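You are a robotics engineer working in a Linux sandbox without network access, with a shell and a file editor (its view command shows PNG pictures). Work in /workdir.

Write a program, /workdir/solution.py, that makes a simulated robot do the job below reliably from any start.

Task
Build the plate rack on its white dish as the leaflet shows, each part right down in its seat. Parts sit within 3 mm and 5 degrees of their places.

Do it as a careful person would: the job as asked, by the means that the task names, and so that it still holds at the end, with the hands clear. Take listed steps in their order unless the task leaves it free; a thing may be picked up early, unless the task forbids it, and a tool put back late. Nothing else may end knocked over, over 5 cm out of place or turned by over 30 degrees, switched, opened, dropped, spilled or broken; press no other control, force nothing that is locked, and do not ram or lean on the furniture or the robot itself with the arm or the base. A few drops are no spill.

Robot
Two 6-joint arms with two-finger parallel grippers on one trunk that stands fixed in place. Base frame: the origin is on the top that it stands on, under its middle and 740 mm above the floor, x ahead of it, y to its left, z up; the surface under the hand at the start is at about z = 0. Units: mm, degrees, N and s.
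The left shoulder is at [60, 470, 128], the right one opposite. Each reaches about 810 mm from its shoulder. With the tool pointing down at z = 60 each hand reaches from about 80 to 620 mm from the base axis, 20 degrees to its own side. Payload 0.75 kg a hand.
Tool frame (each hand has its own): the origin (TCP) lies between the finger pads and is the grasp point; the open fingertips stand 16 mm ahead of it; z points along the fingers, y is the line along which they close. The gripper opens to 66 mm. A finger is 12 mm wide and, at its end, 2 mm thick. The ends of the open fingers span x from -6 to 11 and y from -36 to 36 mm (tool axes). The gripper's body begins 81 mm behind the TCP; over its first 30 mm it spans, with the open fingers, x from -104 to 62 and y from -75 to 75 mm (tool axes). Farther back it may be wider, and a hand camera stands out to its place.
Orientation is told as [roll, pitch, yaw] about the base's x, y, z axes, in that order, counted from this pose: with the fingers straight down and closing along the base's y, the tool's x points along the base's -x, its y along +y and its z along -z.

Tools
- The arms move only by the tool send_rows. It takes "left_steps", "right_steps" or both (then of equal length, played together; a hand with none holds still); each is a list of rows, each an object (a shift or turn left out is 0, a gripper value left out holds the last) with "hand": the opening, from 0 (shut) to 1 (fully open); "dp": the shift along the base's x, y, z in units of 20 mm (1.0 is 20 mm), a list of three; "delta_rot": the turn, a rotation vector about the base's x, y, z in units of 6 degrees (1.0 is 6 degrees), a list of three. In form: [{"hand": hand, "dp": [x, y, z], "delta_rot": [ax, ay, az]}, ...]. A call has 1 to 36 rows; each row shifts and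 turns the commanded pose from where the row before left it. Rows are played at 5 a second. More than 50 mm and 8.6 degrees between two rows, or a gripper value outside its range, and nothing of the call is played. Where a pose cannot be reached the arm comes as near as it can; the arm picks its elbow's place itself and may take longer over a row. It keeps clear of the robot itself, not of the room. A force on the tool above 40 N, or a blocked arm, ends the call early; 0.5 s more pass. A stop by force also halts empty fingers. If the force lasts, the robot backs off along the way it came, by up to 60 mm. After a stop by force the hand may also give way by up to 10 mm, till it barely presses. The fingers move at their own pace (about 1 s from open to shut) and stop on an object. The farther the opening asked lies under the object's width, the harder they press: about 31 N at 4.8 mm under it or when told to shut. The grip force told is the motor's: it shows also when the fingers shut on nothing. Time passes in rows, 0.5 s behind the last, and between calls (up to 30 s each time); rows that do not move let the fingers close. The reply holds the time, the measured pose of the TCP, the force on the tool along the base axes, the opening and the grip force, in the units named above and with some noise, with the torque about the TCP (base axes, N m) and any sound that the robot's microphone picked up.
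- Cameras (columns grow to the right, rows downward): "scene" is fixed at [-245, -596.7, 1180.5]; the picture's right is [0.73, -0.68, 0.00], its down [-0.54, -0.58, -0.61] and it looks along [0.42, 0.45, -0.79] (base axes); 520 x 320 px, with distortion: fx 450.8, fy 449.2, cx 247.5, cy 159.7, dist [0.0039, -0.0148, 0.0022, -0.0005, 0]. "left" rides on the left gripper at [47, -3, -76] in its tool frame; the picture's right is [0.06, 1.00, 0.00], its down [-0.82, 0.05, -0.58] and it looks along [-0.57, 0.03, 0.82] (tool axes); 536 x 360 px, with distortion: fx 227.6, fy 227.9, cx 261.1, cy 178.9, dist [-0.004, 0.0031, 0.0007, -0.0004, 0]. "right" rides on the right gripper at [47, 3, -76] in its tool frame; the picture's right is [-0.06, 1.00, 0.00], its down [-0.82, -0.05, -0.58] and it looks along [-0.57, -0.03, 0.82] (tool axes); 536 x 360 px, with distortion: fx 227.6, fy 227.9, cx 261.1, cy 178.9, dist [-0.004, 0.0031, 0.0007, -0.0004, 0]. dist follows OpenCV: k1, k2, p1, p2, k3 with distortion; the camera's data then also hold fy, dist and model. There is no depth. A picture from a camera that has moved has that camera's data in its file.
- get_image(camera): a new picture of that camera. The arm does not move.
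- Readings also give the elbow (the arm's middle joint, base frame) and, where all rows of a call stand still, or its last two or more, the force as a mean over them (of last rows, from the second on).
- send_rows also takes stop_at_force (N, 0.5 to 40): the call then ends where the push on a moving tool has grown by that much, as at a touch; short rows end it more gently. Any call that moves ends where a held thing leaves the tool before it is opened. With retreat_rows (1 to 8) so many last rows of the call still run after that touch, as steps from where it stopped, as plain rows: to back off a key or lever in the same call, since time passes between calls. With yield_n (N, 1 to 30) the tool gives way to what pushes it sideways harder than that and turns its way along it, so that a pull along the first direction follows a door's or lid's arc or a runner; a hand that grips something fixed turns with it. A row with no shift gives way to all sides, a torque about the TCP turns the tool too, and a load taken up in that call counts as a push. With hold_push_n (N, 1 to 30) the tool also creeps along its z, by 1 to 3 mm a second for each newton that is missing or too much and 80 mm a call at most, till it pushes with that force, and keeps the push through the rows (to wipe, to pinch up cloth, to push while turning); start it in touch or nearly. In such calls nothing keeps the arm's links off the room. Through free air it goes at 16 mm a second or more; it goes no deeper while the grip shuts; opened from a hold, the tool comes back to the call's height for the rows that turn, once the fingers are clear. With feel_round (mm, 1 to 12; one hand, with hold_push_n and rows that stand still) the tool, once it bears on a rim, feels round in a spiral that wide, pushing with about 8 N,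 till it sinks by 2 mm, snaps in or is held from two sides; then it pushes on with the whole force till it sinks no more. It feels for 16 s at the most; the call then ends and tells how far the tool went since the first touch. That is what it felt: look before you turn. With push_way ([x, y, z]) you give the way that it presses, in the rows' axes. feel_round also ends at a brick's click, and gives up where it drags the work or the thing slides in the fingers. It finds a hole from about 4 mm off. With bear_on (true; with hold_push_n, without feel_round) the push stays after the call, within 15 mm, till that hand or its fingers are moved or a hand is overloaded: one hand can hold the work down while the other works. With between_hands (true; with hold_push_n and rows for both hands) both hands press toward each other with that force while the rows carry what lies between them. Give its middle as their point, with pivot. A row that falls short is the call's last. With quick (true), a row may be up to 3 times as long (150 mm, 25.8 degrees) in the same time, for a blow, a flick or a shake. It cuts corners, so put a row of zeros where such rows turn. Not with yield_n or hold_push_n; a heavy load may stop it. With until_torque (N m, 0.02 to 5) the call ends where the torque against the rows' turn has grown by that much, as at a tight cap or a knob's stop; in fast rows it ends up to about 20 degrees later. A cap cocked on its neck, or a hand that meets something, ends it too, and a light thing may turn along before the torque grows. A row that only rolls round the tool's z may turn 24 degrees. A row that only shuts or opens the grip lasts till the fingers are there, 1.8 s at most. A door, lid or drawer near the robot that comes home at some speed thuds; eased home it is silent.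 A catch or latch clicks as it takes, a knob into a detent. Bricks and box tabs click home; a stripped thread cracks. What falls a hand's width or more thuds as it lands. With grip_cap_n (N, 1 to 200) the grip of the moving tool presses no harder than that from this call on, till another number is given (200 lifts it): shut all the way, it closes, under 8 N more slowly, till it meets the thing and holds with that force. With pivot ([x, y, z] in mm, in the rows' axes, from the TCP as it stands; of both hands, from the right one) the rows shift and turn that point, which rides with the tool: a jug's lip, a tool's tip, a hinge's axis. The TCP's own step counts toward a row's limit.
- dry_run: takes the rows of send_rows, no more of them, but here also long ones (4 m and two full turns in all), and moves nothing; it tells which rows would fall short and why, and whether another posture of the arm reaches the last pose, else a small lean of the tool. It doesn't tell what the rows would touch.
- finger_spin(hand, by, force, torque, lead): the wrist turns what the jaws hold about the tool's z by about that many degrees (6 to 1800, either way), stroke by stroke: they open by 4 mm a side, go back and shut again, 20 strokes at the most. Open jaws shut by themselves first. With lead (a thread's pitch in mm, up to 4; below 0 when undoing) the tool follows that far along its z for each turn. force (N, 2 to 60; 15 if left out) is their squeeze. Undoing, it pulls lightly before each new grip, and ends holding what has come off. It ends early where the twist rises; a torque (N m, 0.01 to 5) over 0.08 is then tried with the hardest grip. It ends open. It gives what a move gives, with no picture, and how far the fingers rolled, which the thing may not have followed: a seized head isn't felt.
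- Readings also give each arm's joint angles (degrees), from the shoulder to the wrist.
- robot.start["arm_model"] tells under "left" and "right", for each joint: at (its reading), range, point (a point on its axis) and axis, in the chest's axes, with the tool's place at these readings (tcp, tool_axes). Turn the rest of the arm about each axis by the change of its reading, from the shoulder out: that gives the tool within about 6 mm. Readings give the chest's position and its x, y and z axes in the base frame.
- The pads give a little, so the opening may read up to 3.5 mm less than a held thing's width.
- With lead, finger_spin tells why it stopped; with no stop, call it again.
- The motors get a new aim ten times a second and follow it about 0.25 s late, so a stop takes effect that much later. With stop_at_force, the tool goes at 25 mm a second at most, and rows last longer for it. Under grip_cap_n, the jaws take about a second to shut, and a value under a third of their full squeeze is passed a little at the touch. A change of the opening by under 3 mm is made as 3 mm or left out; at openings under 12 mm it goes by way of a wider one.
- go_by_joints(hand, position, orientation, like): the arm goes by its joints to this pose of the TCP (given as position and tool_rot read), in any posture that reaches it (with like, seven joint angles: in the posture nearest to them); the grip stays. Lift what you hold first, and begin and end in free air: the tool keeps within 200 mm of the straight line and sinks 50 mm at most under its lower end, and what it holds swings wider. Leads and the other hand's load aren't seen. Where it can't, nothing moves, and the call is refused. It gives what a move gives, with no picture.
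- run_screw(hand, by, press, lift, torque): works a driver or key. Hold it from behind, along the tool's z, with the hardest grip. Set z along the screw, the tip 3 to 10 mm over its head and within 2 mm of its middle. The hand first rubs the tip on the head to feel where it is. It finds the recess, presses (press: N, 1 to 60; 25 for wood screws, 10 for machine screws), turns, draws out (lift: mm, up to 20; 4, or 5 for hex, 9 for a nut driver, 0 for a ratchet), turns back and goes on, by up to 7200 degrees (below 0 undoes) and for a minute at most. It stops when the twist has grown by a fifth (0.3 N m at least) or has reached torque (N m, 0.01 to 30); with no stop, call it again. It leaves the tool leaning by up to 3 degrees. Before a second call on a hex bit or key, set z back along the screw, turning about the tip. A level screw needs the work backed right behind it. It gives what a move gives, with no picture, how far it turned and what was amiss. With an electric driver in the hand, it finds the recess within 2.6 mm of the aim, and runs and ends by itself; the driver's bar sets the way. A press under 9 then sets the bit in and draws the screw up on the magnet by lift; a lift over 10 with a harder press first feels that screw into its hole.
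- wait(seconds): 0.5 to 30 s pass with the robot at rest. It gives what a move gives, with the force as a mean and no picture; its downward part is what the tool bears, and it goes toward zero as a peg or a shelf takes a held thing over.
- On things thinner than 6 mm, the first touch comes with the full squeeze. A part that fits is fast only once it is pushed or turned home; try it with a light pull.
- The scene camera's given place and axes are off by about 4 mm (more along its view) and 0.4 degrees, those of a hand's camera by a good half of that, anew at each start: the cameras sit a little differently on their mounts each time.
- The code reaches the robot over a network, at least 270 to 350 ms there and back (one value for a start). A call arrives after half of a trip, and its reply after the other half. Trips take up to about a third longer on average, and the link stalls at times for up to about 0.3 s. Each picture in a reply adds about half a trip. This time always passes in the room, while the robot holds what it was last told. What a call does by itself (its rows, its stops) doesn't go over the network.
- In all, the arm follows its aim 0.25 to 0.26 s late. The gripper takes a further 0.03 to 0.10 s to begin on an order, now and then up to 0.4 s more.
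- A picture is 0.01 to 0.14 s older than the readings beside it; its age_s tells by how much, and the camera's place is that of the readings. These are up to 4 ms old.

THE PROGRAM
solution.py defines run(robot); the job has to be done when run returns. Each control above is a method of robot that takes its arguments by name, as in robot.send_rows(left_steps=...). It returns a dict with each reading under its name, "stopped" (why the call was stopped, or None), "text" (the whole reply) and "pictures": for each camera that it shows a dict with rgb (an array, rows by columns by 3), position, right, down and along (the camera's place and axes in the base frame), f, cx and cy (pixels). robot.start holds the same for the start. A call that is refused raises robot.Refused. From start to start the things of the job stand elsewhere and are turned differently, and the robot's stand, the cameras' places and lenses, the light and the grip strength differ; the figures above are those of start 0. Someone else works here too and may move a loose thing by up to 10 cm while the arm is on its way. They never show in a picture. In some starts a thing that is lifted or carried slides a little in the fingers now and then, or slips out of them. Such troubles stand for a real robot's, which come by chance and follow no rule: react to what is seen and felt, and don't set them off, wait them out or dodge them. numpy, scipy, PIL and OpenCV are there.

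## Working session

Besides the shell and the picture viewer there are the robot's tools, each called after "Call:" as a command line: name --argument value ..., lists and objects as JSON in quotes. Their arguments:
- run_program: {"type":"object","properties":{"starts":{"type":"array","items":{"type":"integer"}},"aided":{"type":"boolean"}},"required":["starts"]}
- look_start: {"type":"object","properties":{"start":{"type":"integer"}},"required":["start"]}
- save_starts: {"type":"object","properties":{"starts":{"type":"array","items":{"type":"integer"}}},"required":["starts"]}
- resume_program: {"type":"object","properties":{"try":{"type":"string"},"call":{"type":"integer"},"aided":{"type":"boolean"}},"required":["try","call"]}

Start 0 reads:
clock: 0.0
left_position: [322.2, 145.1, 259.8]
left_tool_rot: [0.6, 0.5, -0.3]
left_ft_force: [1.1, 0.1, 0.1]
left_ft_torque: [-0.02, 0.01, 0.0]
left_opening: 65.9
left_finger_force: 0.1
left_joint angles: [51.1, 12.9, 0.0, 67.1, 0.0, 100.9, 50.7]
left_elbow: [138.0, 373.1, 407.1]
right_position: [341.9, -88.1, 223.1]
right_tool_rot: [-0.7, 0.6, 0.3]
right_ft_force: [0.4, 0.3, -0.1]
right_ft_torque: [0.04, 0.01, -0.03]
right_opening: 65.9
right_finger_force: 0.1
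right_joint angles: [53.5, 25.2, 0.0, 55.5, 0.1, 100.3, 53.2]
right_elbow: [167.9, -323.9, 373.7]
chest position: [0.1, 0.0, 127.9]
chest axes: [[1.0, 0.0004, 0.0], [-0.0004, 1.0, 0.0], [0.0, 0.0, 1.0]]
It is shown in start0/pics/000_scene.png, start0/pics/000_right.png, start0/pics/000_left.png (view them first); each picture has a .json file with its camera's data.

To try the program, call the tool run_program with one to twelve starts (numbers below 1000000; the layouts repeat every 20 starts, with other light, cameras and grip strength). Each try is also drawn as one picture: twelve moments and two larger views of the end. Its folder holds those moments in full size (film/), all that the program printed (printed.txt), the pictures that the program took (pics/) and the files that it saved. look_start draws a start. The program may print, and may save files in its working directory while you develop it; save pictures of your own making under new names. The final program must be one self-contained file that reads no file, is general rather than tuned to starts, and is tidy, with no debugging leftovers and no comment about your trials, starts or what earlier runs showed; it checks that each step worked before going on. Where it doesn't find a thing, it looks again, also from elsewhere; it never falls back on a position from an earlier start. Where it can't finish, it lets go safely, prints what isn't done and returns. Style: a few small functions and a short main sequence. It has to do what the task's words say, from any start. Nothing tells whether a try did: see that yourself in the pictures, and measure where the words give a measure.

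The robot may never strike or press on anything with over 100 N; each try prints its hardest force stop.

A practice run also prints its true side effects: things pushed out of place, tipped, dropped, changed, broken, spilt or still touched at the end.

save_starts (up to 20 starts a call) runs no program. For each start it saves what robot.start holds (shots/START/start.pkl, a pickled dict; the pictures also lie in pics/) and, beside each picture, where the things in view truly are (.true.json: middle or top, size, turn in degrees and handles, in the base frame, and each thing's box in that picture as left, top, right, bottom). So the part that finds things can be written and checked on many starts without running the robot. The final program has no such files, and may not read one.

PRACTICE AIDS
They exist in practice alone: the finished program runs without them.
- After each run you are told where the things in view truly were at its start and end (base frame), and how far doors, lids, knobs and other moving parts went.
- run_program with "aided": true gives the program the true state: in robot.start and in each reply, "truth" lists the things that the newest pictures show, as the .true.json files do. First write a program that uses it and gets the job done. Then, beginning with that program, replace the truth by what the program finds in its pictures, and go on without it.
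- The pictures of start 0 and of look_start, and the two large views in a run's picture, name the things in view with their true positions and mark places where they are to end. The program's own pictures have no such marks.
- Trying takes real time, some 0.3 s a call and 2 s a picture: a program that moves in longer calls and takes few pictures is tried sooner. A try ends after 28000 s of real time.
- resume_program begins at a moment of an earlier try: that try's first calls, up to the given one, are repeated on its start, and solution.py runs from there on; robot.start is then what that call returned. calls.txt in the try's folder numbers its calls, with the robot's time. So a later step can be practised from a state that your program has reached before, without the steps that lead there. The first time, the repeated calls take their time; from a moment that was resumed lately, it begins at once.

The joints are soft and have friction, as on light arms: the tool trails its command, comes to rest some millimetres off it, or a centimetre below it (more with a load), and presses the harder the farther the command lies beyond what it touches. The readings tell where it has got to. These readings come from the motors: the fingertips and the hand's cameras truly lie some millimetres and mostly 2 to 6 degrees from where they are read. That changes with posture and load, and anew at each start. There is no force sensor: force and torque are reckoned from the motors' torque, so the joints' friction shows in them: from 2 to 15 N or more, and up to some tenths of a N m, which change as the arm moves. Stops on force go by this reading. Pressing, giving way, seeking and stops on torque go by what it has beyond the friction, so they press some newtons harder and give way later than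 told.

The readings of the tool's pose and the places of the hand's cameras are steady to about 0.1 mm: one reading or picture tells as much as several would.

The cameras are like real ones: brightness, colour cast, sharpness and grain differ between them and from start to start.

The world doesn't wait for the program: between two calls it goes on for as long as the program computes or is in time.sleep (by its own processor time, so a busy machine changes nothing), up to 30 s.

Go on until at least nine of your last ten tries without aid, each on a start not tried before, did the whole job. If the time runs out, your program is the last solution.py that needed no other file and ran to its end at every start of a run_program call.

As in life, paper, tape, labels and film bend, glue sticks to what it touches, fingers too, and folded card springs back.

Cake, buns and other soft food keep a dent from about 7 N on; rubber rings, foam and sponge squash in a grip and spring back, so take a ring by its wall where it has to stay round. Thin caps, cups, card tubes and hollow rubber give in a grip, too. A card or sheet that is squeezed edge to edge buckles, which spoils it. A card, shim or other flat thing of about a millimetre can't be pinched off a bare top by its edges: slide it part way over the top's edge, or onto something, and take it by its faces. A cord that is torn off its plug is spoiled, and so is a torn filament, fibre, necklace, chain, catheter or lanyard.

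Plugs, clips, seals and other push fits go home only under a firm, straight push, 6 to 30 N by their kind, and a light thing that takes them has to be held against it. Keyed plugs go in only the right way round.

```bash
cd /workdir; ls -laR . | head -50; cat start0/pics/*.json
```

```text
.:
total 16
drwxr-xr-x  4 agent agent 4096 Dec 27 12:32 .
drwxr-xr-x 22 root  root  4096 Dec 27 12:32 ..
drwxr-xr-x  2 agent agent 4096 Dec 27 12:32 pics
drwxr-xr-x  3 agent agent 4096 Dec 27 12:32 start0

./pics:
total 8
drwxr-xr-x 2 agent agent 4096 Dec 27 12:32 .
drwxr-xr-x 4 agent agent 4096 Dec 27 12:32 ..

./start0:
total 12
drwxr-xr-x 3 agent agent 4096 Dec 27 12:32 .
drwxr-xr-x 4 agent agent 4096 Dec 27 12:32 ..
drwxr-xr-x 2 agent agent 4096 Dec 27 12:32 pics

./start0/pics:
total 748
drwxr-xr-x 2 agent agent   4096 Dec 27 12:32 .
drwxr-xr-x 3 agent agent   4096 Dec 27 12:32 ..
-rw-r--r-- 1 agent agent    271 Jan  1  1970 000_left.json
-rw-r--r-- 1 agent agent 269624 Jan  1  1970 000_left.png
-rw-r--r-- 1 agent agent    275 Jan  1  1970 000_right.json
-rw-r--r-- 1 agent agent 236362 Jan  1  1970 000_right.png
-rw-r--r-- 1 agent agent    276 Jan  1  1970 000_scene.json
-rw-r--r-- 1 agent agent 236122 Jan  1  1970 000_scene.png
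{"position": [273.7, 141.7, 336.5], "right": [-0.0553, 0.9985, 0.0109], "down": [0.8214, 0.0392, 0.5691], "along": [0.5676, 0.0404, -0.8223], "f": 227.6, "cx": 261.1, "cy": 178.9, "fy": 227.9, "dist": [-0.004, 0.0031, 0.0007, -0.0004, 0], "model": "radial", "age_s": 0.1}{"position": [295.7, -85.1, 299.4], "right": [0.0536, 0.9984, -0.0139], "down": [0.8226, -0.0362, 0.5675], "along": [0.5661, -0.0419, -0.8232], "f": 227.6, "cx": 261.1, "cy": 178.9, "fy": 227.9, "dist": [-0.004, 0.0031, 0.0007, -0.0004, 0], "model": "radial", "age_s": 0.088}{"position": [-245.0, -596.7, 1180.5], "right": [0.7337, -0.6795, 0.0], "down": [-0.5379, -0.5808, -0.611], "along": [0.4152, 0.4483, -0.7916], "f": 450.8, "cx": 247.5, "cy": 159.7, "fy": 449.2, "dist": [0.0039, -0.0148, 0.0022, -0.0005, 0], "model": "radial", "age_s": 0.073}
```

View /workdir/start0/pics/000_scene.png

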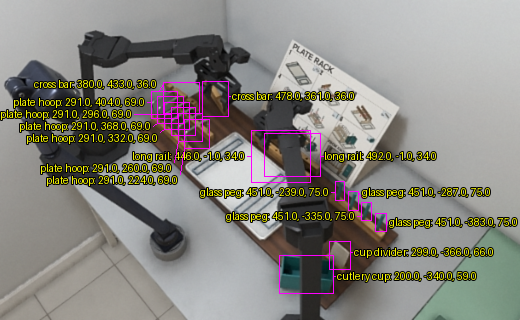

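View /workdir/start0/pics/000_right.png

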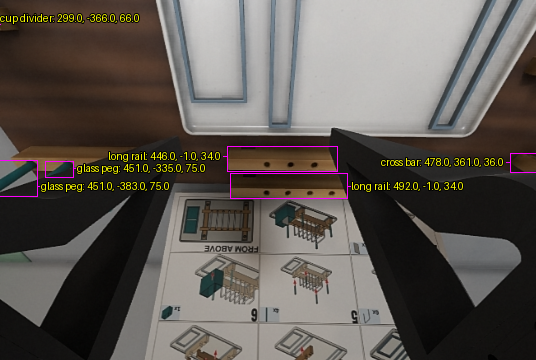

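View /workdir/start0/pics/000_left.png

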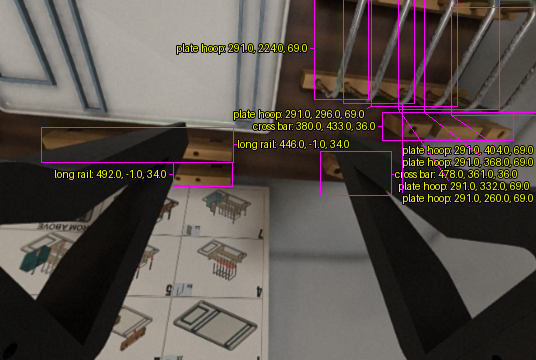

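Call:
save_starts --starts '[0,1,2,3,4,5,6,7,8,9,10,11,12,13,14,15,16,17,18,19]'

```text
shots/0: start.pkl, pics/000_scene.true.json, pics/000_right.true.json, pics/000_left.true.json
shots/1: start.pkl, pics/000_scene.true.json, pics/000_right.true.json, pics/000_left.true.json
shots/2: start.pkl, pics/000_scene.true.json, pics/000_right.true.json, pics/000_left.true.json
shots/3: start.pkl, pics/000_scene.true.json, pics/000_right.true.json, pics/000_left.true.json
shots/4: start.pkl, pics/000_scene.true.json, pics/000_right.true.json, pics/000_left.true.json
shots/5: start.pkl, pics/000_scene.true.json, pics/000_right.true.json, pics/000_left.true.json
shots/6: start.pkl, pics/000_scene.true.json, pics/000_right.true.json, pics/000_left.true.json
shots/7: start.pkl, pics/000_scene.true.json, pics/000_right.true.json, pics/000_left.true.json
shots/8: start.pkl, pics/000_scene.true.json, pics/000_right.true.json, pics/000_left.true.json
shots/9: start.pkl, pics/000_scene.true.json, pics/000_right.true.json, pics/000_left.true.json
shots/10: start.pkl, pics/000_scene.true.json, pics/000_right.true.json, pics/000_left.true.json
shots/11: start.pkl, pics/000_scene.true.json, pics/000_right.true.json, pics/000_left.true.json
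shots/12: start.pkl, pics/000_scene.true.json, pics/000_right.true.json, pics/000_left.true.json
shots/13: start.pkl, pics/000_scene.true.json, pics/000_right.true.json, pics/000_left.true.json
shots/14: start.pkl, pics/000_scene.true.json, pics/000_right.true.json, pics/000_left.true.json
shots/15: start.pkl, pics/000_scene.true.json, pics/000_right.true.json, pics/000_left.true.json
shots/16: start.pkl, pics/000_scene.true.json, pics/000_right.true.json, pics/000_left.true.json
shots/17: start.pkl, pics/000_scene.true.json, pics/000_right.true.json, pics/000_left.true.json
shots/18: start.pkl, pics/000_scene.true.json, pics/000_right.true.json, pics/000_left.true.json
shots/19: start.pkl, pics/000_scene.true.json, pics/000_right.true.json, pics/000_left.true.json
```

Call:
look_start --start 1

```text
clock: 0.0
left_position: [349.9, 228.0, 245.2]
left_tool_rot: [0.6, 0.6, -0.1]
left_ft_force: [-0.1, 0.0, 0.0]
left_ft_torque: [0.01, 0.04, -0.04]
left_opening: 66.0
left_finger_force: 0.0
left_joint angles: [39.9, 4.3, 0.0, 81.5, 0.0, 95.2, 39.7]
left_elbow: [122.9, 418.1, 423.1]
right_position: [336.0, -106.7, 223.7]
right_tool_rot: [-0.7, 0.6, 0.3]
right_ft_force: [-0.6, 0.2, -0.5]
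right_ft_torque: [-0.02, -0.01, -0.01]
right_opening: 66.0
right_finger_force: 0.1
right_joint angles: [52.8, 20.6, 0.0, 62.5, 0.0, 97.8, 52.5]
right_elbow: [158.0, -341.0, 387.8]
chest position: [0.2, 0.1, 128.0]
chest axes: [[1.0, 0.0004, 0.0], [-0.0004, 1.0, 0.0], [0.0, 0.0, 1.0]]
pictures: runs/002_start1/pics/000_scene.png, runs/002_start1/pics/000_right.png, runs/002_start1/pics/000_left.png
```

```bash
cd /workdir; ls -R shots/0; cat shots/0/pics/000_scene.true.json; echo; python -c "
import pickle
s=pickle.load(open('shots/0/start.pkl','rb'))
for k,v in s.items():
    if k=='pictures':
        for c,p in v.items(): print(c,{a:(b if a!='rgb' else b.shape) for a,b in p.items()})
    else: print(k,':',v)
"; nproc; free -g; python -V; pip list 2>/dev/null
```

```text
shots/0:
pics
start.pkl

shots/0/pics:
000_left.json
000_left.png
000_left.true.json
000_right.json
000_right.png
000_right.true.json
000_scene.json
000_scene.png
000_scene.true.json
{"time_s": 0.0, "things": [{"name": "cross bar", "centre": [380.0, 433.0, 36.0], "size": [190.0, 18.0, 40.0], "yaw": 88.0, "tilt": 10, "foot_top_z": [0.0, 71.0], "box": [163, 82, 199, 113]}, {"name": "cross bar", "centre": [478.0, 361.0, 36.0], "size": [190.0, 18.0, 40.0], "yaw": -106.0, "tilt": 0, "foot_top_z": [16.0, 56.0], "box": [202, 81, 228, 116]}, {"name": "long rail", "centre": [446.0, -1.0, 34.0], "size": [250.0, 16.0, 36.0], "yaw": -90.0, "tilt": 0, "foot_top_z": [16.0, 52.0], "box": [251, 130, 310, 182]}, {"name": "long rail", "centre": [492.0, -1.0, 34.0], "size": [250.0, 16.0, 36.0], "yaw": -90.0, "tilt": 0, "foot_top_z": [16.0, 52.0], "box": [264, 133, 320, 176]}, {"name": "plate hoop", "centre": [291.0, 404.0, 69.0], "size": [6.0, 98.0, 99.0], "yaw": -90.0, "tilt": 0, "foot_top_z": [20.0, 119.0], "box": [151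, 91, 177, 118]}, {"name": "plate hoop", "centre": [291.0, 368.0, 69.0], "size": [6.0, 98.0, 99.0], "yaw": -90.0, "tilt": 0, "foot_top_z": [20.0, 119.0], "box": [157, 96, 183, 123]}, {"name": "plate hoop", "centre": [291.0, 332.0, 69.0], "size": [6.0, 98.0, 99.0], "yaw": -90.0, "tilt": 0, "foot_top_z": [20.0, 119.0], "box": [164, 102, 189, 129]}, {"name": "plate hoop", "centre": [291.0, 296.0, 69.0], "size": [6.0, 98.0, 99.0], "yaw": -90.0, "tilt": 0, "foot_top_z": [20.0, 119.0], "box": [171, 107, 195, 135]}, {"name": "plate hoop", "centre": [291.0, 260.0, 69.0], "size": [6.0, 98.0, 99.0], "yaw": -90.0, "tilt": 0, "foot_top_z": [20.0, 119.0], "box": [178, 113, 202, 141]}, {"name": "plate hoop", "centre": [291.0, 224.0, 69.0], "size": [6.0, 98.0, 99.0], "yaw": -90.0, "tilt": 0, "foot_top_z": [20.0, 119.0], "box": [184, 119, 209, 148]}, {"name": "glass peg", "centre": [451.0, -239.0, 75.0], "size": [10.0, 10.0, 110.0], "yaw": -90.0, "tilt": 0, "foot_top_z": [20.0, 130.0], "box": [335, 181, 344, 200]}, {"name": "glass peg", "centre": [451.0, -287.0, 75.0], "size": [10.0, 10.0, 110.0], "yaw": -90.0, "tilt": 0, "foot_top_z": [20.0, 130.0], "box": [348, 191, 358, 210]}, {"name": "glass peg", "centre": [451.0, -335.0, 75.0], "size": [10.0, 10.0, 110.0], "yaw": -90.0, "tilt": 0, "foot_top_z": [20.0, 130.0], "box": [361, 202, 371, 220]}, {"name": "glass peg", "centre": [451.0, -383.0, 75.0], "size": [10.0, 10.0, 110.0], "yaw": -90.0, "tilt": 0, "foot_top_z": [20.0, 130.0], "box": [375, 213, 386, 231]}, {"name": "cutlery cup", "centre": [200.0, -340.0, 59.0], "size": [56.0, 130.0, 85.0], "yaw": 40.0, "tilt": 0, "foot_top_z": [16.0, 101.0], "box": [279, 255, 333, 293]}, {"name": "cup divider", "centre": [299.0, -366.0, 66.0], "size": [49.0, 4.0, 100.0], "yaw": -90.0, "tilt": 3, "foot_top_z":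 [16.0, 116.0], "box": [329, 241, 350, 269]}]}
stopped : None
text : clock: 0.0
left_position: [322.2, 145.1, 259.8]
left_tool_rot: [0.6, 0.5, -0.3]
left_ft_force: [1.1, 0.1, 0.1]
left_ft_torque: [-0.02, 0.01, 0.0]
left_opening: 65.9
left_finger_force: 0.1
left_joint angles: [51.1, 12.9, 0.0, 67.1, 0.0, 100.9, 50.7]
left_elbow: [138.0, 373.1, 407.1]
right_position: [341.9, -88.1, 223.1]
right_tool_rot: [-0.7, 0.6, 0.3]
right_ft_force: [0.4, 0.3, -0.1]
right_ft_torque: [0.04, 0.01, -0.03]
right_opening: 65.9
right_finger_force: 0.1
right_joint angles: [53.5, 25.2, 0.0, 55.5, 0.1, 100.3, 53.2]
right_elbow: [167.9, -323.9, 373.7]
chest position: [0.1, 0.0, 127.9]
chest axes: [[1.0, 0.0004, 0.0], [-0.0004, 1.0, 0.0], [0.0, 0.0, 1.0]]
clock : 0.0
left_position : [322.2, 145.1, 259.8]
left_tool_rot : [0.6, 0.5, -0.3]
left_ft_force : [1.1, 0.1, 0.1]
left_ft_torque : [-0.02, 0.01, 0.0]
left_opening : 65.9
left_finger_force : 0.1
left_joint angles : [51.1, 12.9, 0.0, 67.1, 0.0, 100.9, 50.7]
left_elbow : [138.0, 373.1, 407.1]
right_position : [341.9, -88.1, 223.1]
right_tool_rot : [-0.7, 0.6, 0.3]
right_ft_force : [0.4, 0.3, -0.1]
right_ft_torque : [0.04, 0.01, -0.03]
right_opening : 65.9
right_finger_force : 0.1
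right_joint angles : [53.5, 25.2, 0.0, 55.5, 0.1, 100.3, 53.2]
right_elbow : [167.9, -323.9, 373.7]
chest position : [0.1, 0.0, 127.9]
chest axes : [[1.0, 0.0004, 0.0], [-0.0004, 1.0, 0.0], [0.0, 0.0, 1.0]]
scene {'position': array([-245. , -596.7, 1180.5]), 'right': array([ 0.7337, -0.6795,  0.    ]), 'down': array([-0.5379, -0.5808, -0.611 ]), 'along': array([ 0.4152,  0.4483, -0.7916]), 'f': 450.8, 'cx': 247.5, 'cy': 159.7, 'fy': 449.2, 'dist': array([ 0.0039, -0.0148,  0.0022, -0.0005,  0.    ]), 'model': 'radial', 'age_s': 0.073, 'rgb': (320, 520, 3)}
right {'position': array([295.7, -85.1, 299.4]), 'right': array([ 0.0536,  0.9984, -0.0139]), 'down': array([ 0.8226, -0.0362,  0.5675]), 'along': array([ 0.5661, -0.0419, -0.8232]), 'f': 227.6, 'cx': 261.1, 'cy': 178.9, 'fy': 227.9, 'dist': array([-0.004 ,  0.0031,  0.0007, -0.0004,  0.    ]), 'model': 'radial', 'age_s': 0.088, 'rgb': (360, 536, 3)}
left {'position': array([273.7, 141.7, 336.5]), 'right': array([-0.0553,  0.9985,  0.0109]), 'down': array([0.8214, 0.0392, 0.5691]), 'along': array([ 0.5676,  0.0404, -0.8223]), 'f': 227.6, 'cx': 261.1, 'cy': 178.9, 'fy': 227.9, 'dist': array([-0.004 ,  0.0031,  0.0007, -0.0004,  0.    ]), 'model': 'radial', 'age_s': 0.1, 'rgb': (360, 536, 3)}
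arm_model : {'left': {'at': [51.13, 12.88, 0.0, 67.05, 0.0, 100.87, 50.75], 'range': [[-175.0, 175.0], [-104.0, 70.0], [0.0, 0.0], [2.0, 178.0], [-175.0, 175.0], [-105.0, 126.0], [-175.0, 175.0]], 'point': [[60.0, 470.0, -48.0], [60.0, 470.0, 0.0], [60.0, 470.0, 0.0], [138.4, 372.8, 279.2], [262.0, 219.4, 314.2], [323.8, 142.8, 331.7], [322.8, 143.9, 226.9]], 'axis': [[0.0, 0.0, -1.0], [0.7786, 0.6276, 0.0], [0.0, 0.0, 0.0], [0.7786, 0.6276, 0.0], [-0.6179, 0.7666, -0.1748], [0.7786, 0.6276, 0.0001], [0.0087, -0.0109, 0.9999]], 'slides': [False, False, False, False, False, False, False], 'tcp': [322.1, 145.0, 131.9], 'tool_axes': [[-1.0, 0.0058, 0.008], [0.0059, 0.9999, 0.0109], [-0.0079, 0.0109, -0.9999]]}, 'right': {'at': [53.54, 25.2, 0.0, 55.46, 0.06, 100.3, 53.23], 'range': [[-175.0, 175.0], [-104.0, 70.0], [0.0, 0.0], [2.0, 178.0], [-175.0, 175.0], [-105.0, 126.0], [-175.0, 175.0]], 'point': [[60.0, -470.0, -48.0], [60.0, -470.0, 0.0], [60.0, -470.0, 0.0], [167.9, -323.9, 246.1], [285.2, -165.2, 278.6], [343.8, -85.8, 294.9], [342.7, -87.2, 190.1]], 'axis': [[0.0, 0.0, 1.0], [-0.8043, 0.5942, 0.0], [0.0, 0.0, 0.0], [-0.8043, 0.5942, 0.0], [0.5863, 0.7936, 0.1624], [-0.8044, 0.5941, 0.001], [-0.0107, -0.0128, -0.9999]], 'slides': [False, False, False, False, False, False, False], 'tcp': [341.7, -88.4, 95.2], 'tool_axes': [[-0.9999, -0.0048, 0.01], [-0.0049, 0.9999, -0.0127], [-0.0099, -0.0128, -0.9999]]}}
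2
               total        used        free      shared  buff/cache   available
Mem:               3           0           3           0           0           3
Swap:              0           0           0
Python 3.13.15
```

View /workdir/runs/002_start1/pics/000_scene.png

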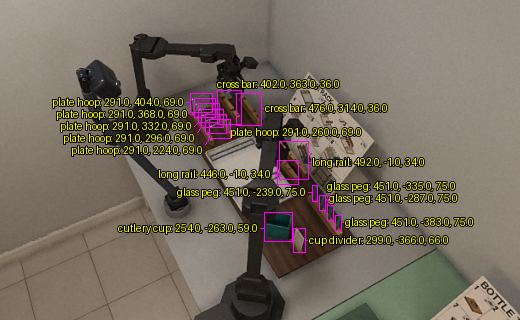

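```bash
cd /workdir; python -c "
import json,pickle
for s in range(20):
    T={}
    print('== start',s)
    st=pickle.load(open(f'shots/{s}/start.pkl','rb'))
    print(st['left_position'],st['right_position'],st['chest position'], st['scene']['position'] if 'scene' in st else st['pictures']['scene']['position'])
    seen=set()
    for c in ['scene','left','right']:
        d=json.load(open(f'shots/{s}/pics/000_{c}.true.json'))
        for t in d['things']:
            k=(t['name'],tuple(t['centre']))
            if k in seen: continue
            seen.add(k)
            T.setdefault(t['name'],[]).append((t['centre'],t['yaw'],t['tilt']))
    for n,v in T.items():
        if n in('plate hoop','glass peg'): print('  ',n,len(v),v[0],v[-1])
        else: print('  ',n,v)
"; python -c "
import cv2,scipy,numpy;print(cv2.__version__,scipy.__version__,numpy.__version__)
import importlib
for m in ['matplotlib','numba','torch','sklearn','skimage','mujoco']:
    try: importlib.import_module(m);print(m,'ok')
    except Exception as e: print(m,'no')
"
```

```text
== start 0
[322.2, 145.1, 259.8] [341.9, -88.1, 223.1] [0.1, 0.0, 127.9] [-245.  -596.7 1180.5]
   cross bar [([380.0, 433.0, 36.0], 88.0, 10), ([478.0, 361.0, 36.0], -106.0, 0)]
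   long rail [([446.0, -1.0, 34.0], -90.0, 0), ([492.0, -1.0, 34.0], -90.0, 0)]
   plate hoop 6 ([291.0, 404.0, 69.0], -90.0, 0) ([291.0, 224.0, 69.0], -90.0, 0)
   glass peg 4 ([451.0, -239.0, 75.0], -90.0, 0) ([451.0, -383.0, 75.0], -90.0, 0)
   cutlery cup [([200.0, -340.0, 59.0], 40.0, 0)]
   cup divider [([299.0, -366.0, 66.0], -90.0, 3)]
== start 1
[349.9, 228.0, 245.2] [336.0, -106.7, 223.7] [0.2, 0.1, 128.0] [-210.3 -952.1 1448.7]
   cross bar [([402.0, 363.0, 36.0], -89.0, 0), ([476.0, 314.0, 36.0], -90.0, 0)]
   long rail [([446.0, -1.0, 34.0], -90.0, 0), ([492.0, -1.0, 34.0], -90.0, 0)]
   plate hoop 6 ([291.0, 404.0, 69.0], -90.0, 0) ([291.0, 224.0, 69.0], -90.0, 0)
   glass peg 4 ([451.0, -239.0, 75.0], -90.0, 0) ([451.0, -383.0, 75.0], -90.0, 0)
   cutlery cup [([254.0, -263.0, 59.0], -131.0, 0)]
   cup divider [([299.0, -366.0, 66.0], -90.0, 3)]
== start 2
[320.4, 148.0, 277.0] [338.6, -98.8, 223.5] [0.2, -0.1, 128.1] [-117.8 -862.7 1097.9]
   cross bar [([421.0, 314.0, 36.0], -90.0, 0), ([476.0, 314.0, 36.0], -90.0, 0)]
   long rail [([446.0, -1.0, 34.0], -90.0, 0), ([492.0, -1.0, 34.0], -90.0, 0)]
   plate hoop 6 ([291.0, 404.0, 69.0], -90.0, 0) ([291.0, 224.0, 69.0], -90.0, 0)
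   glass peg 4 ([451.0, -239.0, 75.0], -90.0, 0) ([451.0, -383.0, 75.0], -90.0, 0)
   cutlery cup [([357.0, -390.0, 59.0], -2.0, 0)]
   cup divider [([299.0, -366.0, 66.0], -90.0, 3)]
== start 3
[363.5, 205.4, 224.5] [330.2, -123.6, 248.0] [0.1, 0.1, 128.0] [-325.4 -905.7 1449.8]
   cross bar [([421.0, 314.0, 36.0], -90.0, 0), ([476.0, 314.0, 36.0], -90.0, 0)]
   long rail [([446.0, -1.0, 34.0], -90.0, 0), ([492.0, -1.0, 34.0], -90.0, 0)]
   plate hoop 6 ([291.0, 404.0, 69.0], -90.0, 0) ([291.0, 224.0, 69.0], -90.0, 0)
   glass peg 4 ([451.0, -239.0, 75.0], -90.0, 0) ([451.0, -383.0, 75.0], -90.0, 0)
   cutlery cup [([259.0, -250.0, 59.0], 112.0, 0)]
   cup divider [([299.0, -366.0, 66.0], -90.0, 3)]
== start 4
[354.2, 221.1, 224.4] [339.6, -95.6, 223.1] [-0.1, 0.0, 127.9] [  76.6 -588.6  876.9]
   cross bar [([399.0, 292.0, 36.0], 81.0, 0), ([492.0, 407.0, 36.0], -78.0, 0)]
   long rail [([446.0, -1.0, 34.0], -90.0, 0), ([492.0, -1.0, 34.0], -90.0, 0)]
   plate hoop 6 ([291.0, 404.0, 69.0], -90.0, 0) ([291.0, 224.0, 69.0], -90.0, 0)
   glass peg 4 ([451.0, -239.0, 75.0], -90.0, 0) ([451.0, -383.0, 75.0], -90.0, 0)
   cutlery cup [([211.0, -357.0, 59.0], -101.0, 0)]
   cup divider [([299.0, -366.0, 66.0], -90.0, 3)]
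== start 5
[317.4, 154.4, 224.2] [327.3, -131.2, 249.8] [-0.1, -0.0, 128.1] [-283.1 -765.1 1558.2]
   cross bar [([421.0, 314.0, 36.0], -90.0, 0), ([476.0, 314.0, 36.0], -90.0, 0)]
   long rail [([446.0, -1.0, 34.0], -90.0, 0), ([492.0, -1.0, 34.0], -90.0, 0)]
   plate hoop 6 ([291.0, 404.0, 69.0], -90.0, 0) ([291.0, 224.0, 69.0], -90.0, 0)
   glass peg 4 ([451.0, -239.0, 75.0], -90.0, 0) ([451.0, -383.0, 75.0], -90.0, 0)
   cutlery cup [([199.0, -277.0, 59.0], -141.0, 0)]
   cup divider [([299.0, -366.0, 66.0], -90.0, 3)]
== start 6
[321.5, 144.9, 224.1] [335.2, -109.0, 223.4] [-0.0, 0.0, 128.0] [ -244.3 -1007.4  1388.1]
   cross bar [([397.0, 334.0, 36.0], 112.0, 0), ([476.0, 314.0, 36.0], -90.0, 0)]
   long rail [([446.0, -1.0, 34.0], -90.0, 0), ([492.0, -1.0, 34.0], -90.0, 0)]
   plate hoop 6 ([291.0, 404.0, 69.0], -90.0, 0) ([291.0, 224.0, 69.0], -90.0, 0)
   glass peg 4 ([451.0, -239.0, 75.0], -90.0, 0) ([451.0, -383.0, 75.0], -90.0, 0)
   cutlery cup [([205.0, -267.0, 59.0], -114.0, 0)]
   cup divider [([299.0, -366.0, 66.0], -90.0, 3)]
== start 7
[317.0, 153.8, 224.5] [322.4, -140.3, 224.1] [0.1, 0.1, 127.9] [-473.3 -973.2 1282. ]
   cross bar [([421.0, 314.0, 36.0], -90.0, 0), ([457.0, 246.0, 36.0], 90.0, 0)]
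   long rail [([446.0, -1.0, 34.0], -90.0, 0), ([492.0, -1.0, 34.0], -90.0, 0)]
   plate hoop 6 ([291.0, 404.0, 69.0], -90.0, 0) ([291.0, 224.0, 69.0], -90.0, 0)
   glass peg 4 ([451.0, -239.0, 75.0], -90.0, 0) ([451.0, -383.0, 75.0], -90.0, 0)
   cutlery cup [([372.0, -320.0, 59.0], 3.0, 0)]
   cup divider [([299.0, -366.0, 66.0], -90.0, 3)]
== start 8
[323.7, 140.3, 223.7] [330.7, -122.9, 251.0] [0.0, 0.0, 127.9] [  65.3 -640.7  843.7]
   cross bar [([421.0, 314.0, 36.0], -90.0, 0), ([501.0, 369.0, 36.0], 96.0, 0)]
   long rail [([446.0, -1.0, 34.0], -90.0, 0), ([492.0, -1.0, 34.0], -90.0, 0)]
   plate hoop 6 ([291.0, 404.0, 69.0], -90.0, 0) ([291.0, 224.0, 69.0], -90.0, 0)
   glass peg 4 ([451.0, -239.0, 75.0], -90.0, 0) ([451.0, -383.0, 75.0], -90.0, 0)
   cutlery cup [([211.0, -342.0, 59.0], -40.0, 0)]
   cup divider [([299.0, -366.0, 66.0], -90.0, 3)]
== start 9
[360.3, 210.0, 224.0] [339.6, -94.3, 223.3] [0.1, 0.1, 128.1] [-280.1 -766.  1561.4]
   cross bar [([416.0, 292.0, 36.0], -107.0, 0), ([476.0, 314.0, 36.0], -90.0, 0)]
   long rail [([446.0, -1.0, 34.0], -90.0, 0), ([492.0, -1.0, 34.0], -90.0, 0)]
   plate hoop 6 ([291.0, 404.0, 69.0], -90.0, 0) ([291.0, 224.0, 69.0], -90.0, 0)
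   glass peg 4 ([451.0, -239.0, 75.0], -90.0, 0) ([451.0, -383.0, 75.0], -90.0, 0)
   cutlery cup [([211.0, -290.0, 59.0], 102.0, 0)]
   cup divider [([299.0, -366.0, 66.0], -90.0, 3)]
== start 10
[298.0, 190.4, 290.0] [279.1, -72.1, 254.7] [0.0, -0.0, 128.0] [  76.  -620.9  776.1]
   cross bar [([392.0, 359.0, 36.0], 86.0, 0), ([518.0, 336.0, 34.0], -53.0, 13)]
   long rail [([446.0, -1.0, 34.0], -90.0, 0), ([492.0, -1.0, 34.0], -90.0, 0)]
   plate hoop 6 ([291.0, 404.0, 69.0], -90.0, 0) ([291.0, 224.0, 69.0], -90.0, 0)
   glass peg 4 ([451.0, -239.0, 75.0], -90.0, 0) ([451.0, -383.0, 75.0], -90.0, 0)
   cutlery cup [([196.0, -255.0, 59.0], -121.0, 0)]
   cup divider [([299.0, -366.0, 66.0], -90.0, 3)]
== start 11
[312.4, 162.8, 224.5] [343.3, -78.7, 223.1] [0.1, -0.0, 128.1] [-105.1 -798.7 1068.8]
   cross bar [([423.0, 362.0, 36.0], -96.0, 0), ([478.0, 296.0, 36.0], 88.0, 0)]
   long rail [([446.0, -1.0, 34.0], -90.0, 0), ([492.0, -1.0, 34.0], -90.0, 0)]
   plate hoop 6 ([291.0, 404.0, 69.0], -90.0, 0) ([291.0, 224.0, 69.0], -90.0, 0)
   glass peg 4 ([451.0, -239.0, 75.0], -90.0, 0) ([451.0, -383.0, 75.0], -90.0, 0)
   cutlery cup [([290.0, -278.0, 59.0], -105.0, 0)]
   cup divider [([299.0, -366.0, 66.0], -90.0, 3)]
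== start 12
[332.3, 116.9, 224.1] [338.1, -99.9, 223.2] [0.0, 0.1, 127.9] [-241.8 -681.4 1112.9]
   cross bar [([421.0, 314.0, 36.0], -90.0, 0), ([503.0, 382.0, 36.0], -115.0, 0)]
   long rail [([446.0, -1.0, 34.0], -90.0, 0), ([493.0, -105.0, 34.0], 93.0, 0)]
   plate hoop 6 ([291.0, 404.0, 69.0], -90.0, 0) ([291.0, 224.0, 69.0], -90.0, 0)
   glass peg 4 ([451.0, -239.0, 75.0], -90.0, 0) ([451.0, -383.0, 75.0], -90.0, 0)
   cutlery cup [([197.0, -287.0, 59.0], 92.0, 0)]
   cup divider [([299.0, -366.0, 66.0], -90.0, 3)]
== start 13
[356.8, 216.1, 224.1] [328.0, -128.8, 224.1] [0.1, 0.0, 128.1] [ -264.2 -1111.2  1267.7]
   cross bar [([390.0, 307.0, 36.0], -76.0, 0), ([500.0, 262.0, 36.0], -88.0, 0)]
   long rail [([446.0, -1.0, 34.0], -90.0, 0), ([492.0, -1.0, 34.0], -90.0, 0)]
   plate hoop 6 ([291.0, 404.0, 69.0], -90.0, 0) ([291.0, 224.0, 69.0], -90.0, 0)
   glass peg 4 ([451.0, -239.0, 75.0], -90.0, 0) ([451.0, -383.0, 75.0], -90.0, 0)
   cutlery cup [([230.0, -279.0, 59.0], -9.0, 0)]
   cup divider [([299.0, -366.0, 66.0], -90.0, 3)]
== start 14
[313.9, 160.7, 223.9] [322.2, -144.9, 276.0] [0.0, 0.1, 127.9] [ 104.5 -568.4  907.1]
   cross bar [([437.0, 312.0, 36.0], -90.0, 0), ([545.0, 378.0, 9.0], -87.0, 90)]
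   long rail [([446.0, -1.0, 34.0], -90.0, 0), ([492.0, -1.0, 34.0], -90.0, 0)]
   plate hoop 6 ([291.0, 404.0, 69.0], -90.0, 0) ([291.0, 224.0, 69.0], -90.0, 0)
   glass peg 4 ([451.0, -239.0, 75.0], -90.0, 0) ([451.0, -383.0, 75.0], -90.0, 0)
   cutlery cup [([201.0, -333.0, 59.0], -54.0, 0)]
   cup divider [([299.0, -366.0, 66.0], -90.0, 3)]
== start 15
[322.3, 142.8, 224.1] [342.2, -84.6, 223.2] [-0.0, 0.1, 128.0] [-294.3 -832.3 1510.7]
   cross bar [([421.0, 314.0, 36.0], -90.0, 0), ([476.0, 314.0, 36.0], -90.0, 0)]
   long rail [([446.0, -1.0, 34.0], -90.0, 0), ([492.0, -1.0, 34.0], -90.0, 0)]
   plate hoop 6 ([291.0, 404.0, 69.0], -90.0, 0) ([291.0, 224.0, 69.0], -90.0, 0)
   glass peg 4 ([451.0, -239.0, 75.0], -90.0, 0) ([451.0, -383.0, 75.0], -90.0, 0)
   cutlery cup [([258.0, -222.0, 59.0], -90.0, 0)]
   cup divider [([299.0, -366.0, 66.0], -90.0, 3)]
== start 16
[363.3, 204.6, 224.4] [321.4, -144.1, 224.0] [-0.0, -0.0, 128.0] [  49.1 -224.2 1051.8]
   cross bar [([426.0, 292.0, 36.0], 101.0, 0), ([476.0, 314.0, 36.0], -90.0, 0)]
   long rail [([446.0, -1.0, 34.0], -90.0, 0), ([492.0, -1.0, 34.0], -90.0, 0)]
   plate hoop 6 ([291.0, 404.0, 69.0], -90.0, 0) ([291.0, 224.0, 69.0], -90.0, 0)
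   glass peg 4 ([451.0, -239.0, 75.0], -90.0, 0) ([451.0, -383.0, 75.0], -90.0, 0)
   cutlery cup [([203.0, -292.0, 59.0], 154.0, 0)]
   cup divider [([299.0, -366.0, 66.0], -90.0, 3)]
== start 17
[319.4, 150.4, 224.0] [337.9, -102.6, 223.4] [-0.1, 0.1, 127.9] [-311.5 -956.8 1405.3]
   cross bar [([394.0, 362.0, 36.0], -90.0, 0), ([500.0, 340.0, 36.0], -99.0, 0)]
   long rail [([446.0, -1.0, 34.0], -90.0, 0), ([492.0, -1.0, 34.0], -90.0, 0)]
   plate hoop 6 ([291.0, 404.0, 69.0], -90.0, 0) ([291.0, 224.0, 69.0], -90.0, 0)
   glass peg 4 ([451.0, -239.0, 75.0], -90.0, 0) ([451.0, -383.0, 75.0], -90.0, 0)
   cutlery cup [([249.0, -267.0, 59.0], -124.0, 0)]
   cup divider [([299.0, -366.0, 66.0], -90.0, 3)]
== start 18
[351.5, 225.5, 224.7] [326.6, -131.9, 223.8] [-0.2, 0.2, 128.1] [ -454.1 -1143.2  1240.4]
   cross bar [([415.0, 352.0, 36.0], 84.0, 0), ([499.0, 314.0, 36.0], -94.0, 0)]
   long rail [([446.0, -1.0, 34.0], -90.0, 0), ([492.0, -1.0, 34.0], -90.0, 0)]
   plate hoop 6 ([291.0, 404.0, 69.0], -90.0, 0) ([291.0, 224.0, 69.0], -90.0, 0)
   glass peg 4 ([451.0, -239.0, 75.0], -90.0, 0) ([451.0, -383.0, 75.0], -90.0, 0)
   cutlery cup [([376.0, -415.0, 59.0], 20.0, 0)]
   cup divider [([299.0, -366.0, 66.0], -90.0, 3)]
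== start 19
[314.7, 158.6, 224.6] [330.7, -121.6, 268.4] [0.0, 0.1, 128.2] [-141.5 -844.1 1027.1]
   cross bar [([421.0, 314.0, 36.0], -90.0, 0), ([476.0, 314.0, 36.0], -90.0, 0)]
   long rail [([453.0, 65.0, 34.0], 88.0, 0), ([492.0, -1.0, 34.0], -90.0, 0)]
   plate hoop 6 ([291.0, 404.0, 69.0], -90.0, 0) ([291.0, 224.0, 69.0], -90.0, 0)
   glass peg 4 ([451.0, -239.0, 75.0], -90.0, 0) ([451.0, -383.0, 75.0], -90.0, 0)
   cutlery cup [([211.0, -349.0, 59.0], -96.0, 0)]
   cup divider [([299.0, -366.0, 66.0], -90.0, 3)]
4.12.0 1.16.1 2.3.5
matplotlib no
numba no
torch no
sklearn no
skimage no
mujoco ok
```

```bash
cd /workdir; mkdir -p v; python -c "
import pickle,cv2,numpy as np
ims=[]
for s in [0,1,2,3]:
    st=pickle.load(open(f'shots/{s}/start.pkl','rb'))
    ims.append(cv2.resize(st['pictures']['scene']['rgb'][:,:,::-1],None,fx=2,fy=2,interpolation=cv2.INTER_CUBIC))
cv2.imwrite('v/a.png',np.vstack([np.hstack(ims[:2]),np.hstack(ims[2:])]))
"
```

```text
(no output)
```

View /workdir/v/a.png

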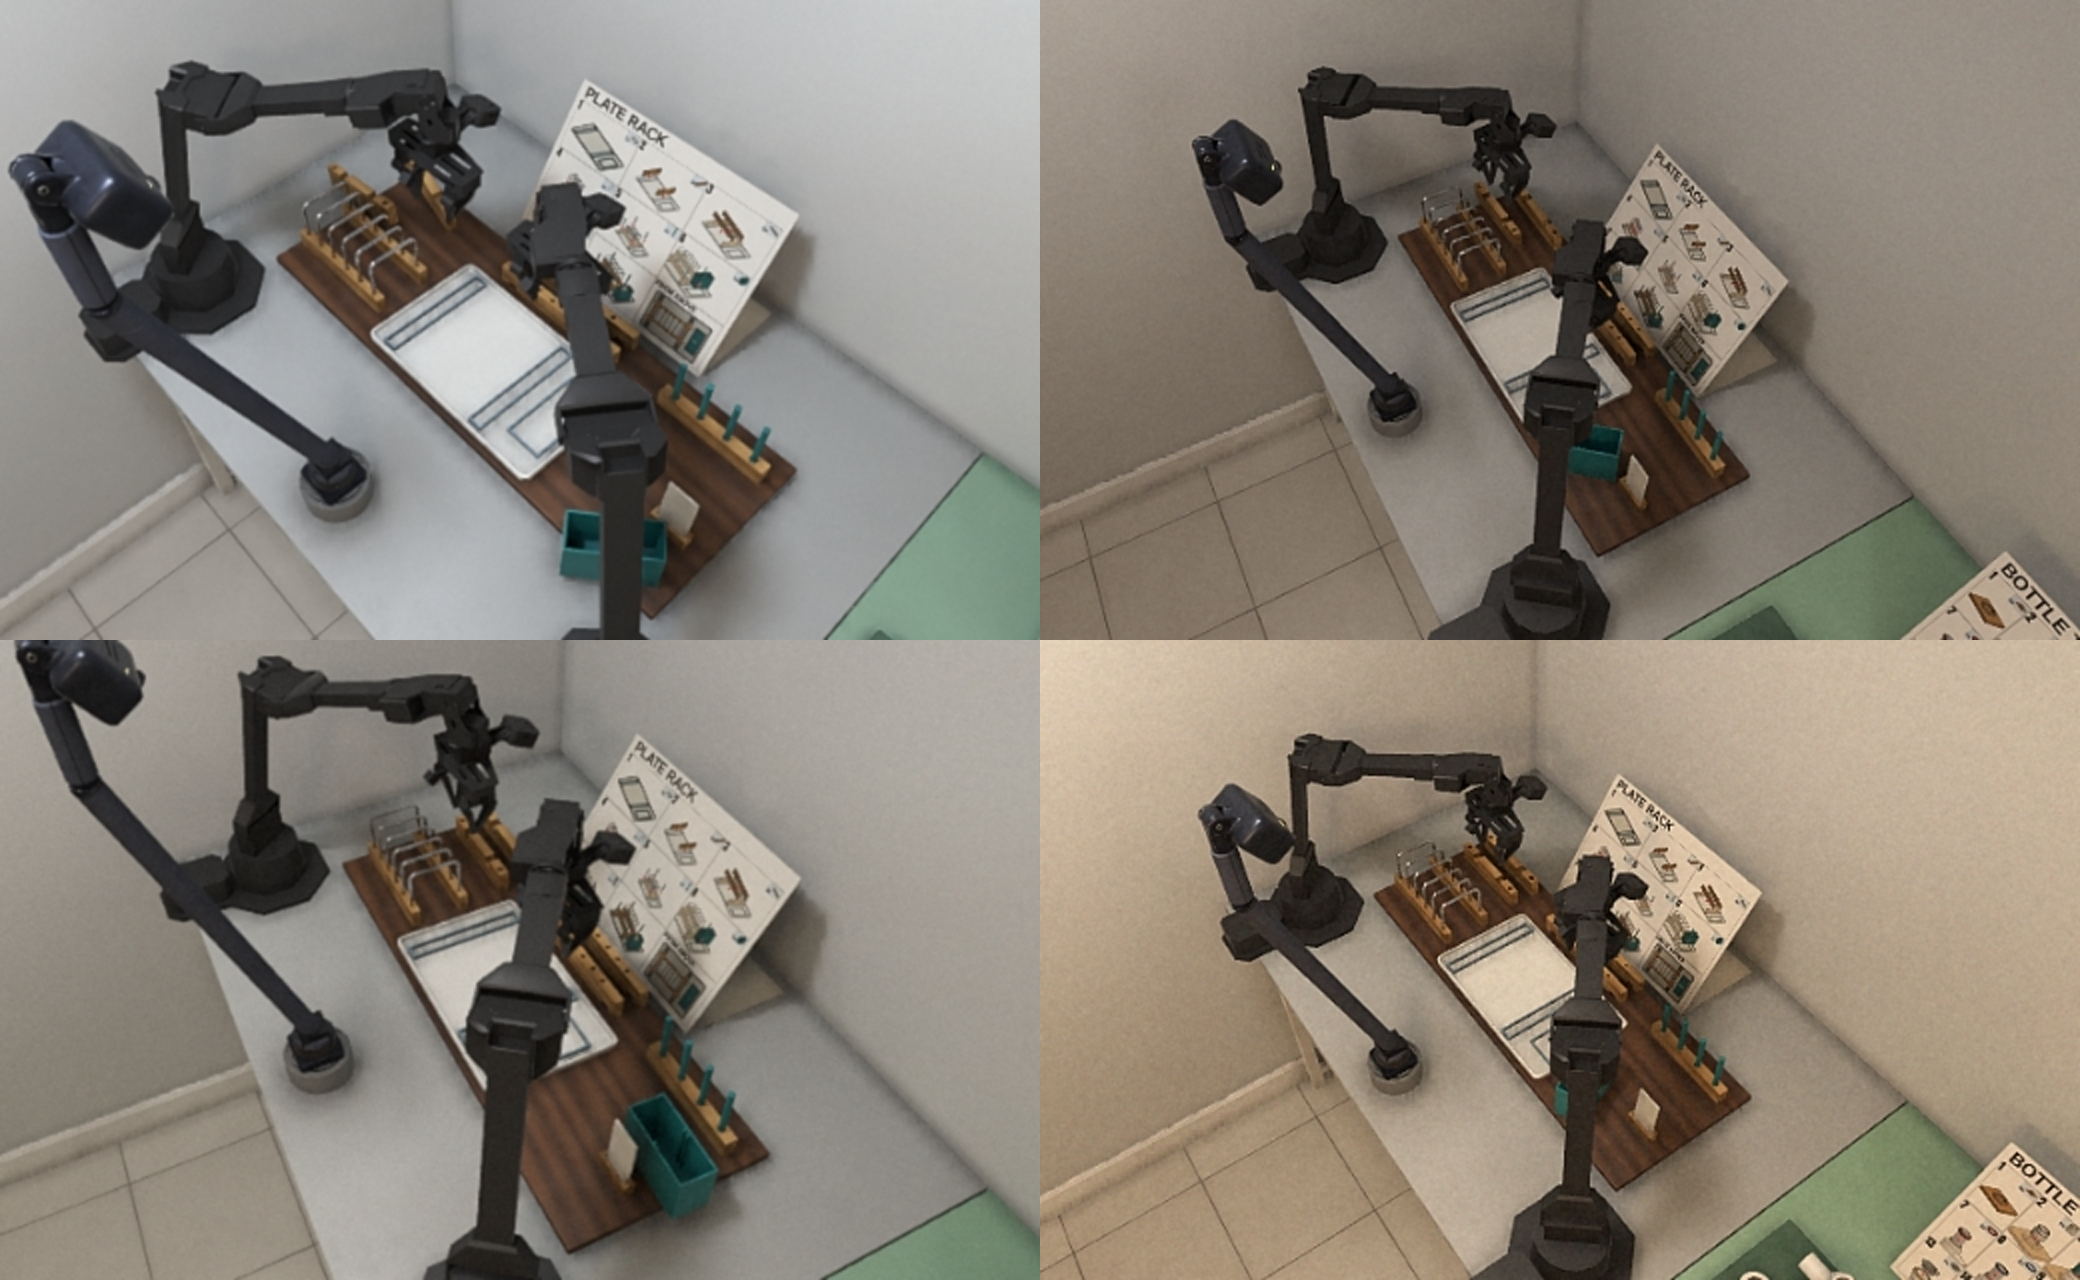

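```bash
cd /workdir; cat > lib0.py <<'EOF'
import numpy as np, cv2, pickle, time
from scipy.spatial.transform import Rotation as Rot
R0 = np.diag([-1.0, 1.0, -1.0])
def rpy2R(rpy): return Rot.from_euler('xyz', rpy, degrees=True).as_matrix() @ R0
class Arm:
    def __init__(s, robot, side):
        s.r, s.side = robot, side
        s.last = robot.start
        s.p = np.array(robot.start[side+'_position'], float); s.R = rpy2R(robot.start[side+'_tool_rot'])
    def rows(s, p, R, hand=None, step=30., ang=8.):
        d = np.array(p, float)-s.p; rv = Rot.from_matrix(R@s.R.T).as_rotvec(degrees=True)
        n = int(max(1, np.ceil(np.linalg.norm(d)/step), np.ceil(np.linalg.norm(rv)/ang)))
        row = {'dp': list(d/n/20), 'delta_rot': list(rv/n/6)}
        if hand is not None: row['hand'] = hand
        s.p, s.R = np.array(p, float), R
        return [dict(row) for _ in range(n)]
    def go(s, p, rpy, hand=None, step=30., **k):
        rows = s.rows(p, rpy2R(rpy), hand, step)
        s.last = s.r.send_rows(**{s.side+'_steps': rows}, **k)
        return s.last
EOF
cat lib0.py > solution.py; cat >> solution.py <<'EOF'
LOG=[]
def run(robot):
    L,Rr=Arm(robot,'left'),Arm(robot,'right')
    def show(a,tag):
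        r=a.last
        print(tag,'cmd',a.p.round(1),'got',r[a.side+'_position'],r[a.side+'_tool_rot'],r[a.side+'_ft_force'],r['stopped'],list(r['pictures']),r['clock'])
    t=time.time()
    L.go([250,330,280],[0,0,0]); show(L,'L'); print(L.last['text']); print(L.last.keys()); print(time.time()-t)
    for p,rpy in [([380,-20,260],[0,-20,0]),([450,-60,260],[0,-20,0]),([450,60,260],[0,-20,0]),([450,-60,170],[0,-15,0]),([450,60,170],[0,-15,0]),([450,0,140],[0,-10,0]),([330,0,200],[0,20,0])]:
        Rr.go(p,rpy); show(Rr,'R')
        t=time.time();r=robot.get_image(camera='right'); LOG.append(r);print(time.time()-t, r.keys())
    pickle.dump(LOG,open('log.pkl','wb'))
EOF
```

```text
(no output)
```

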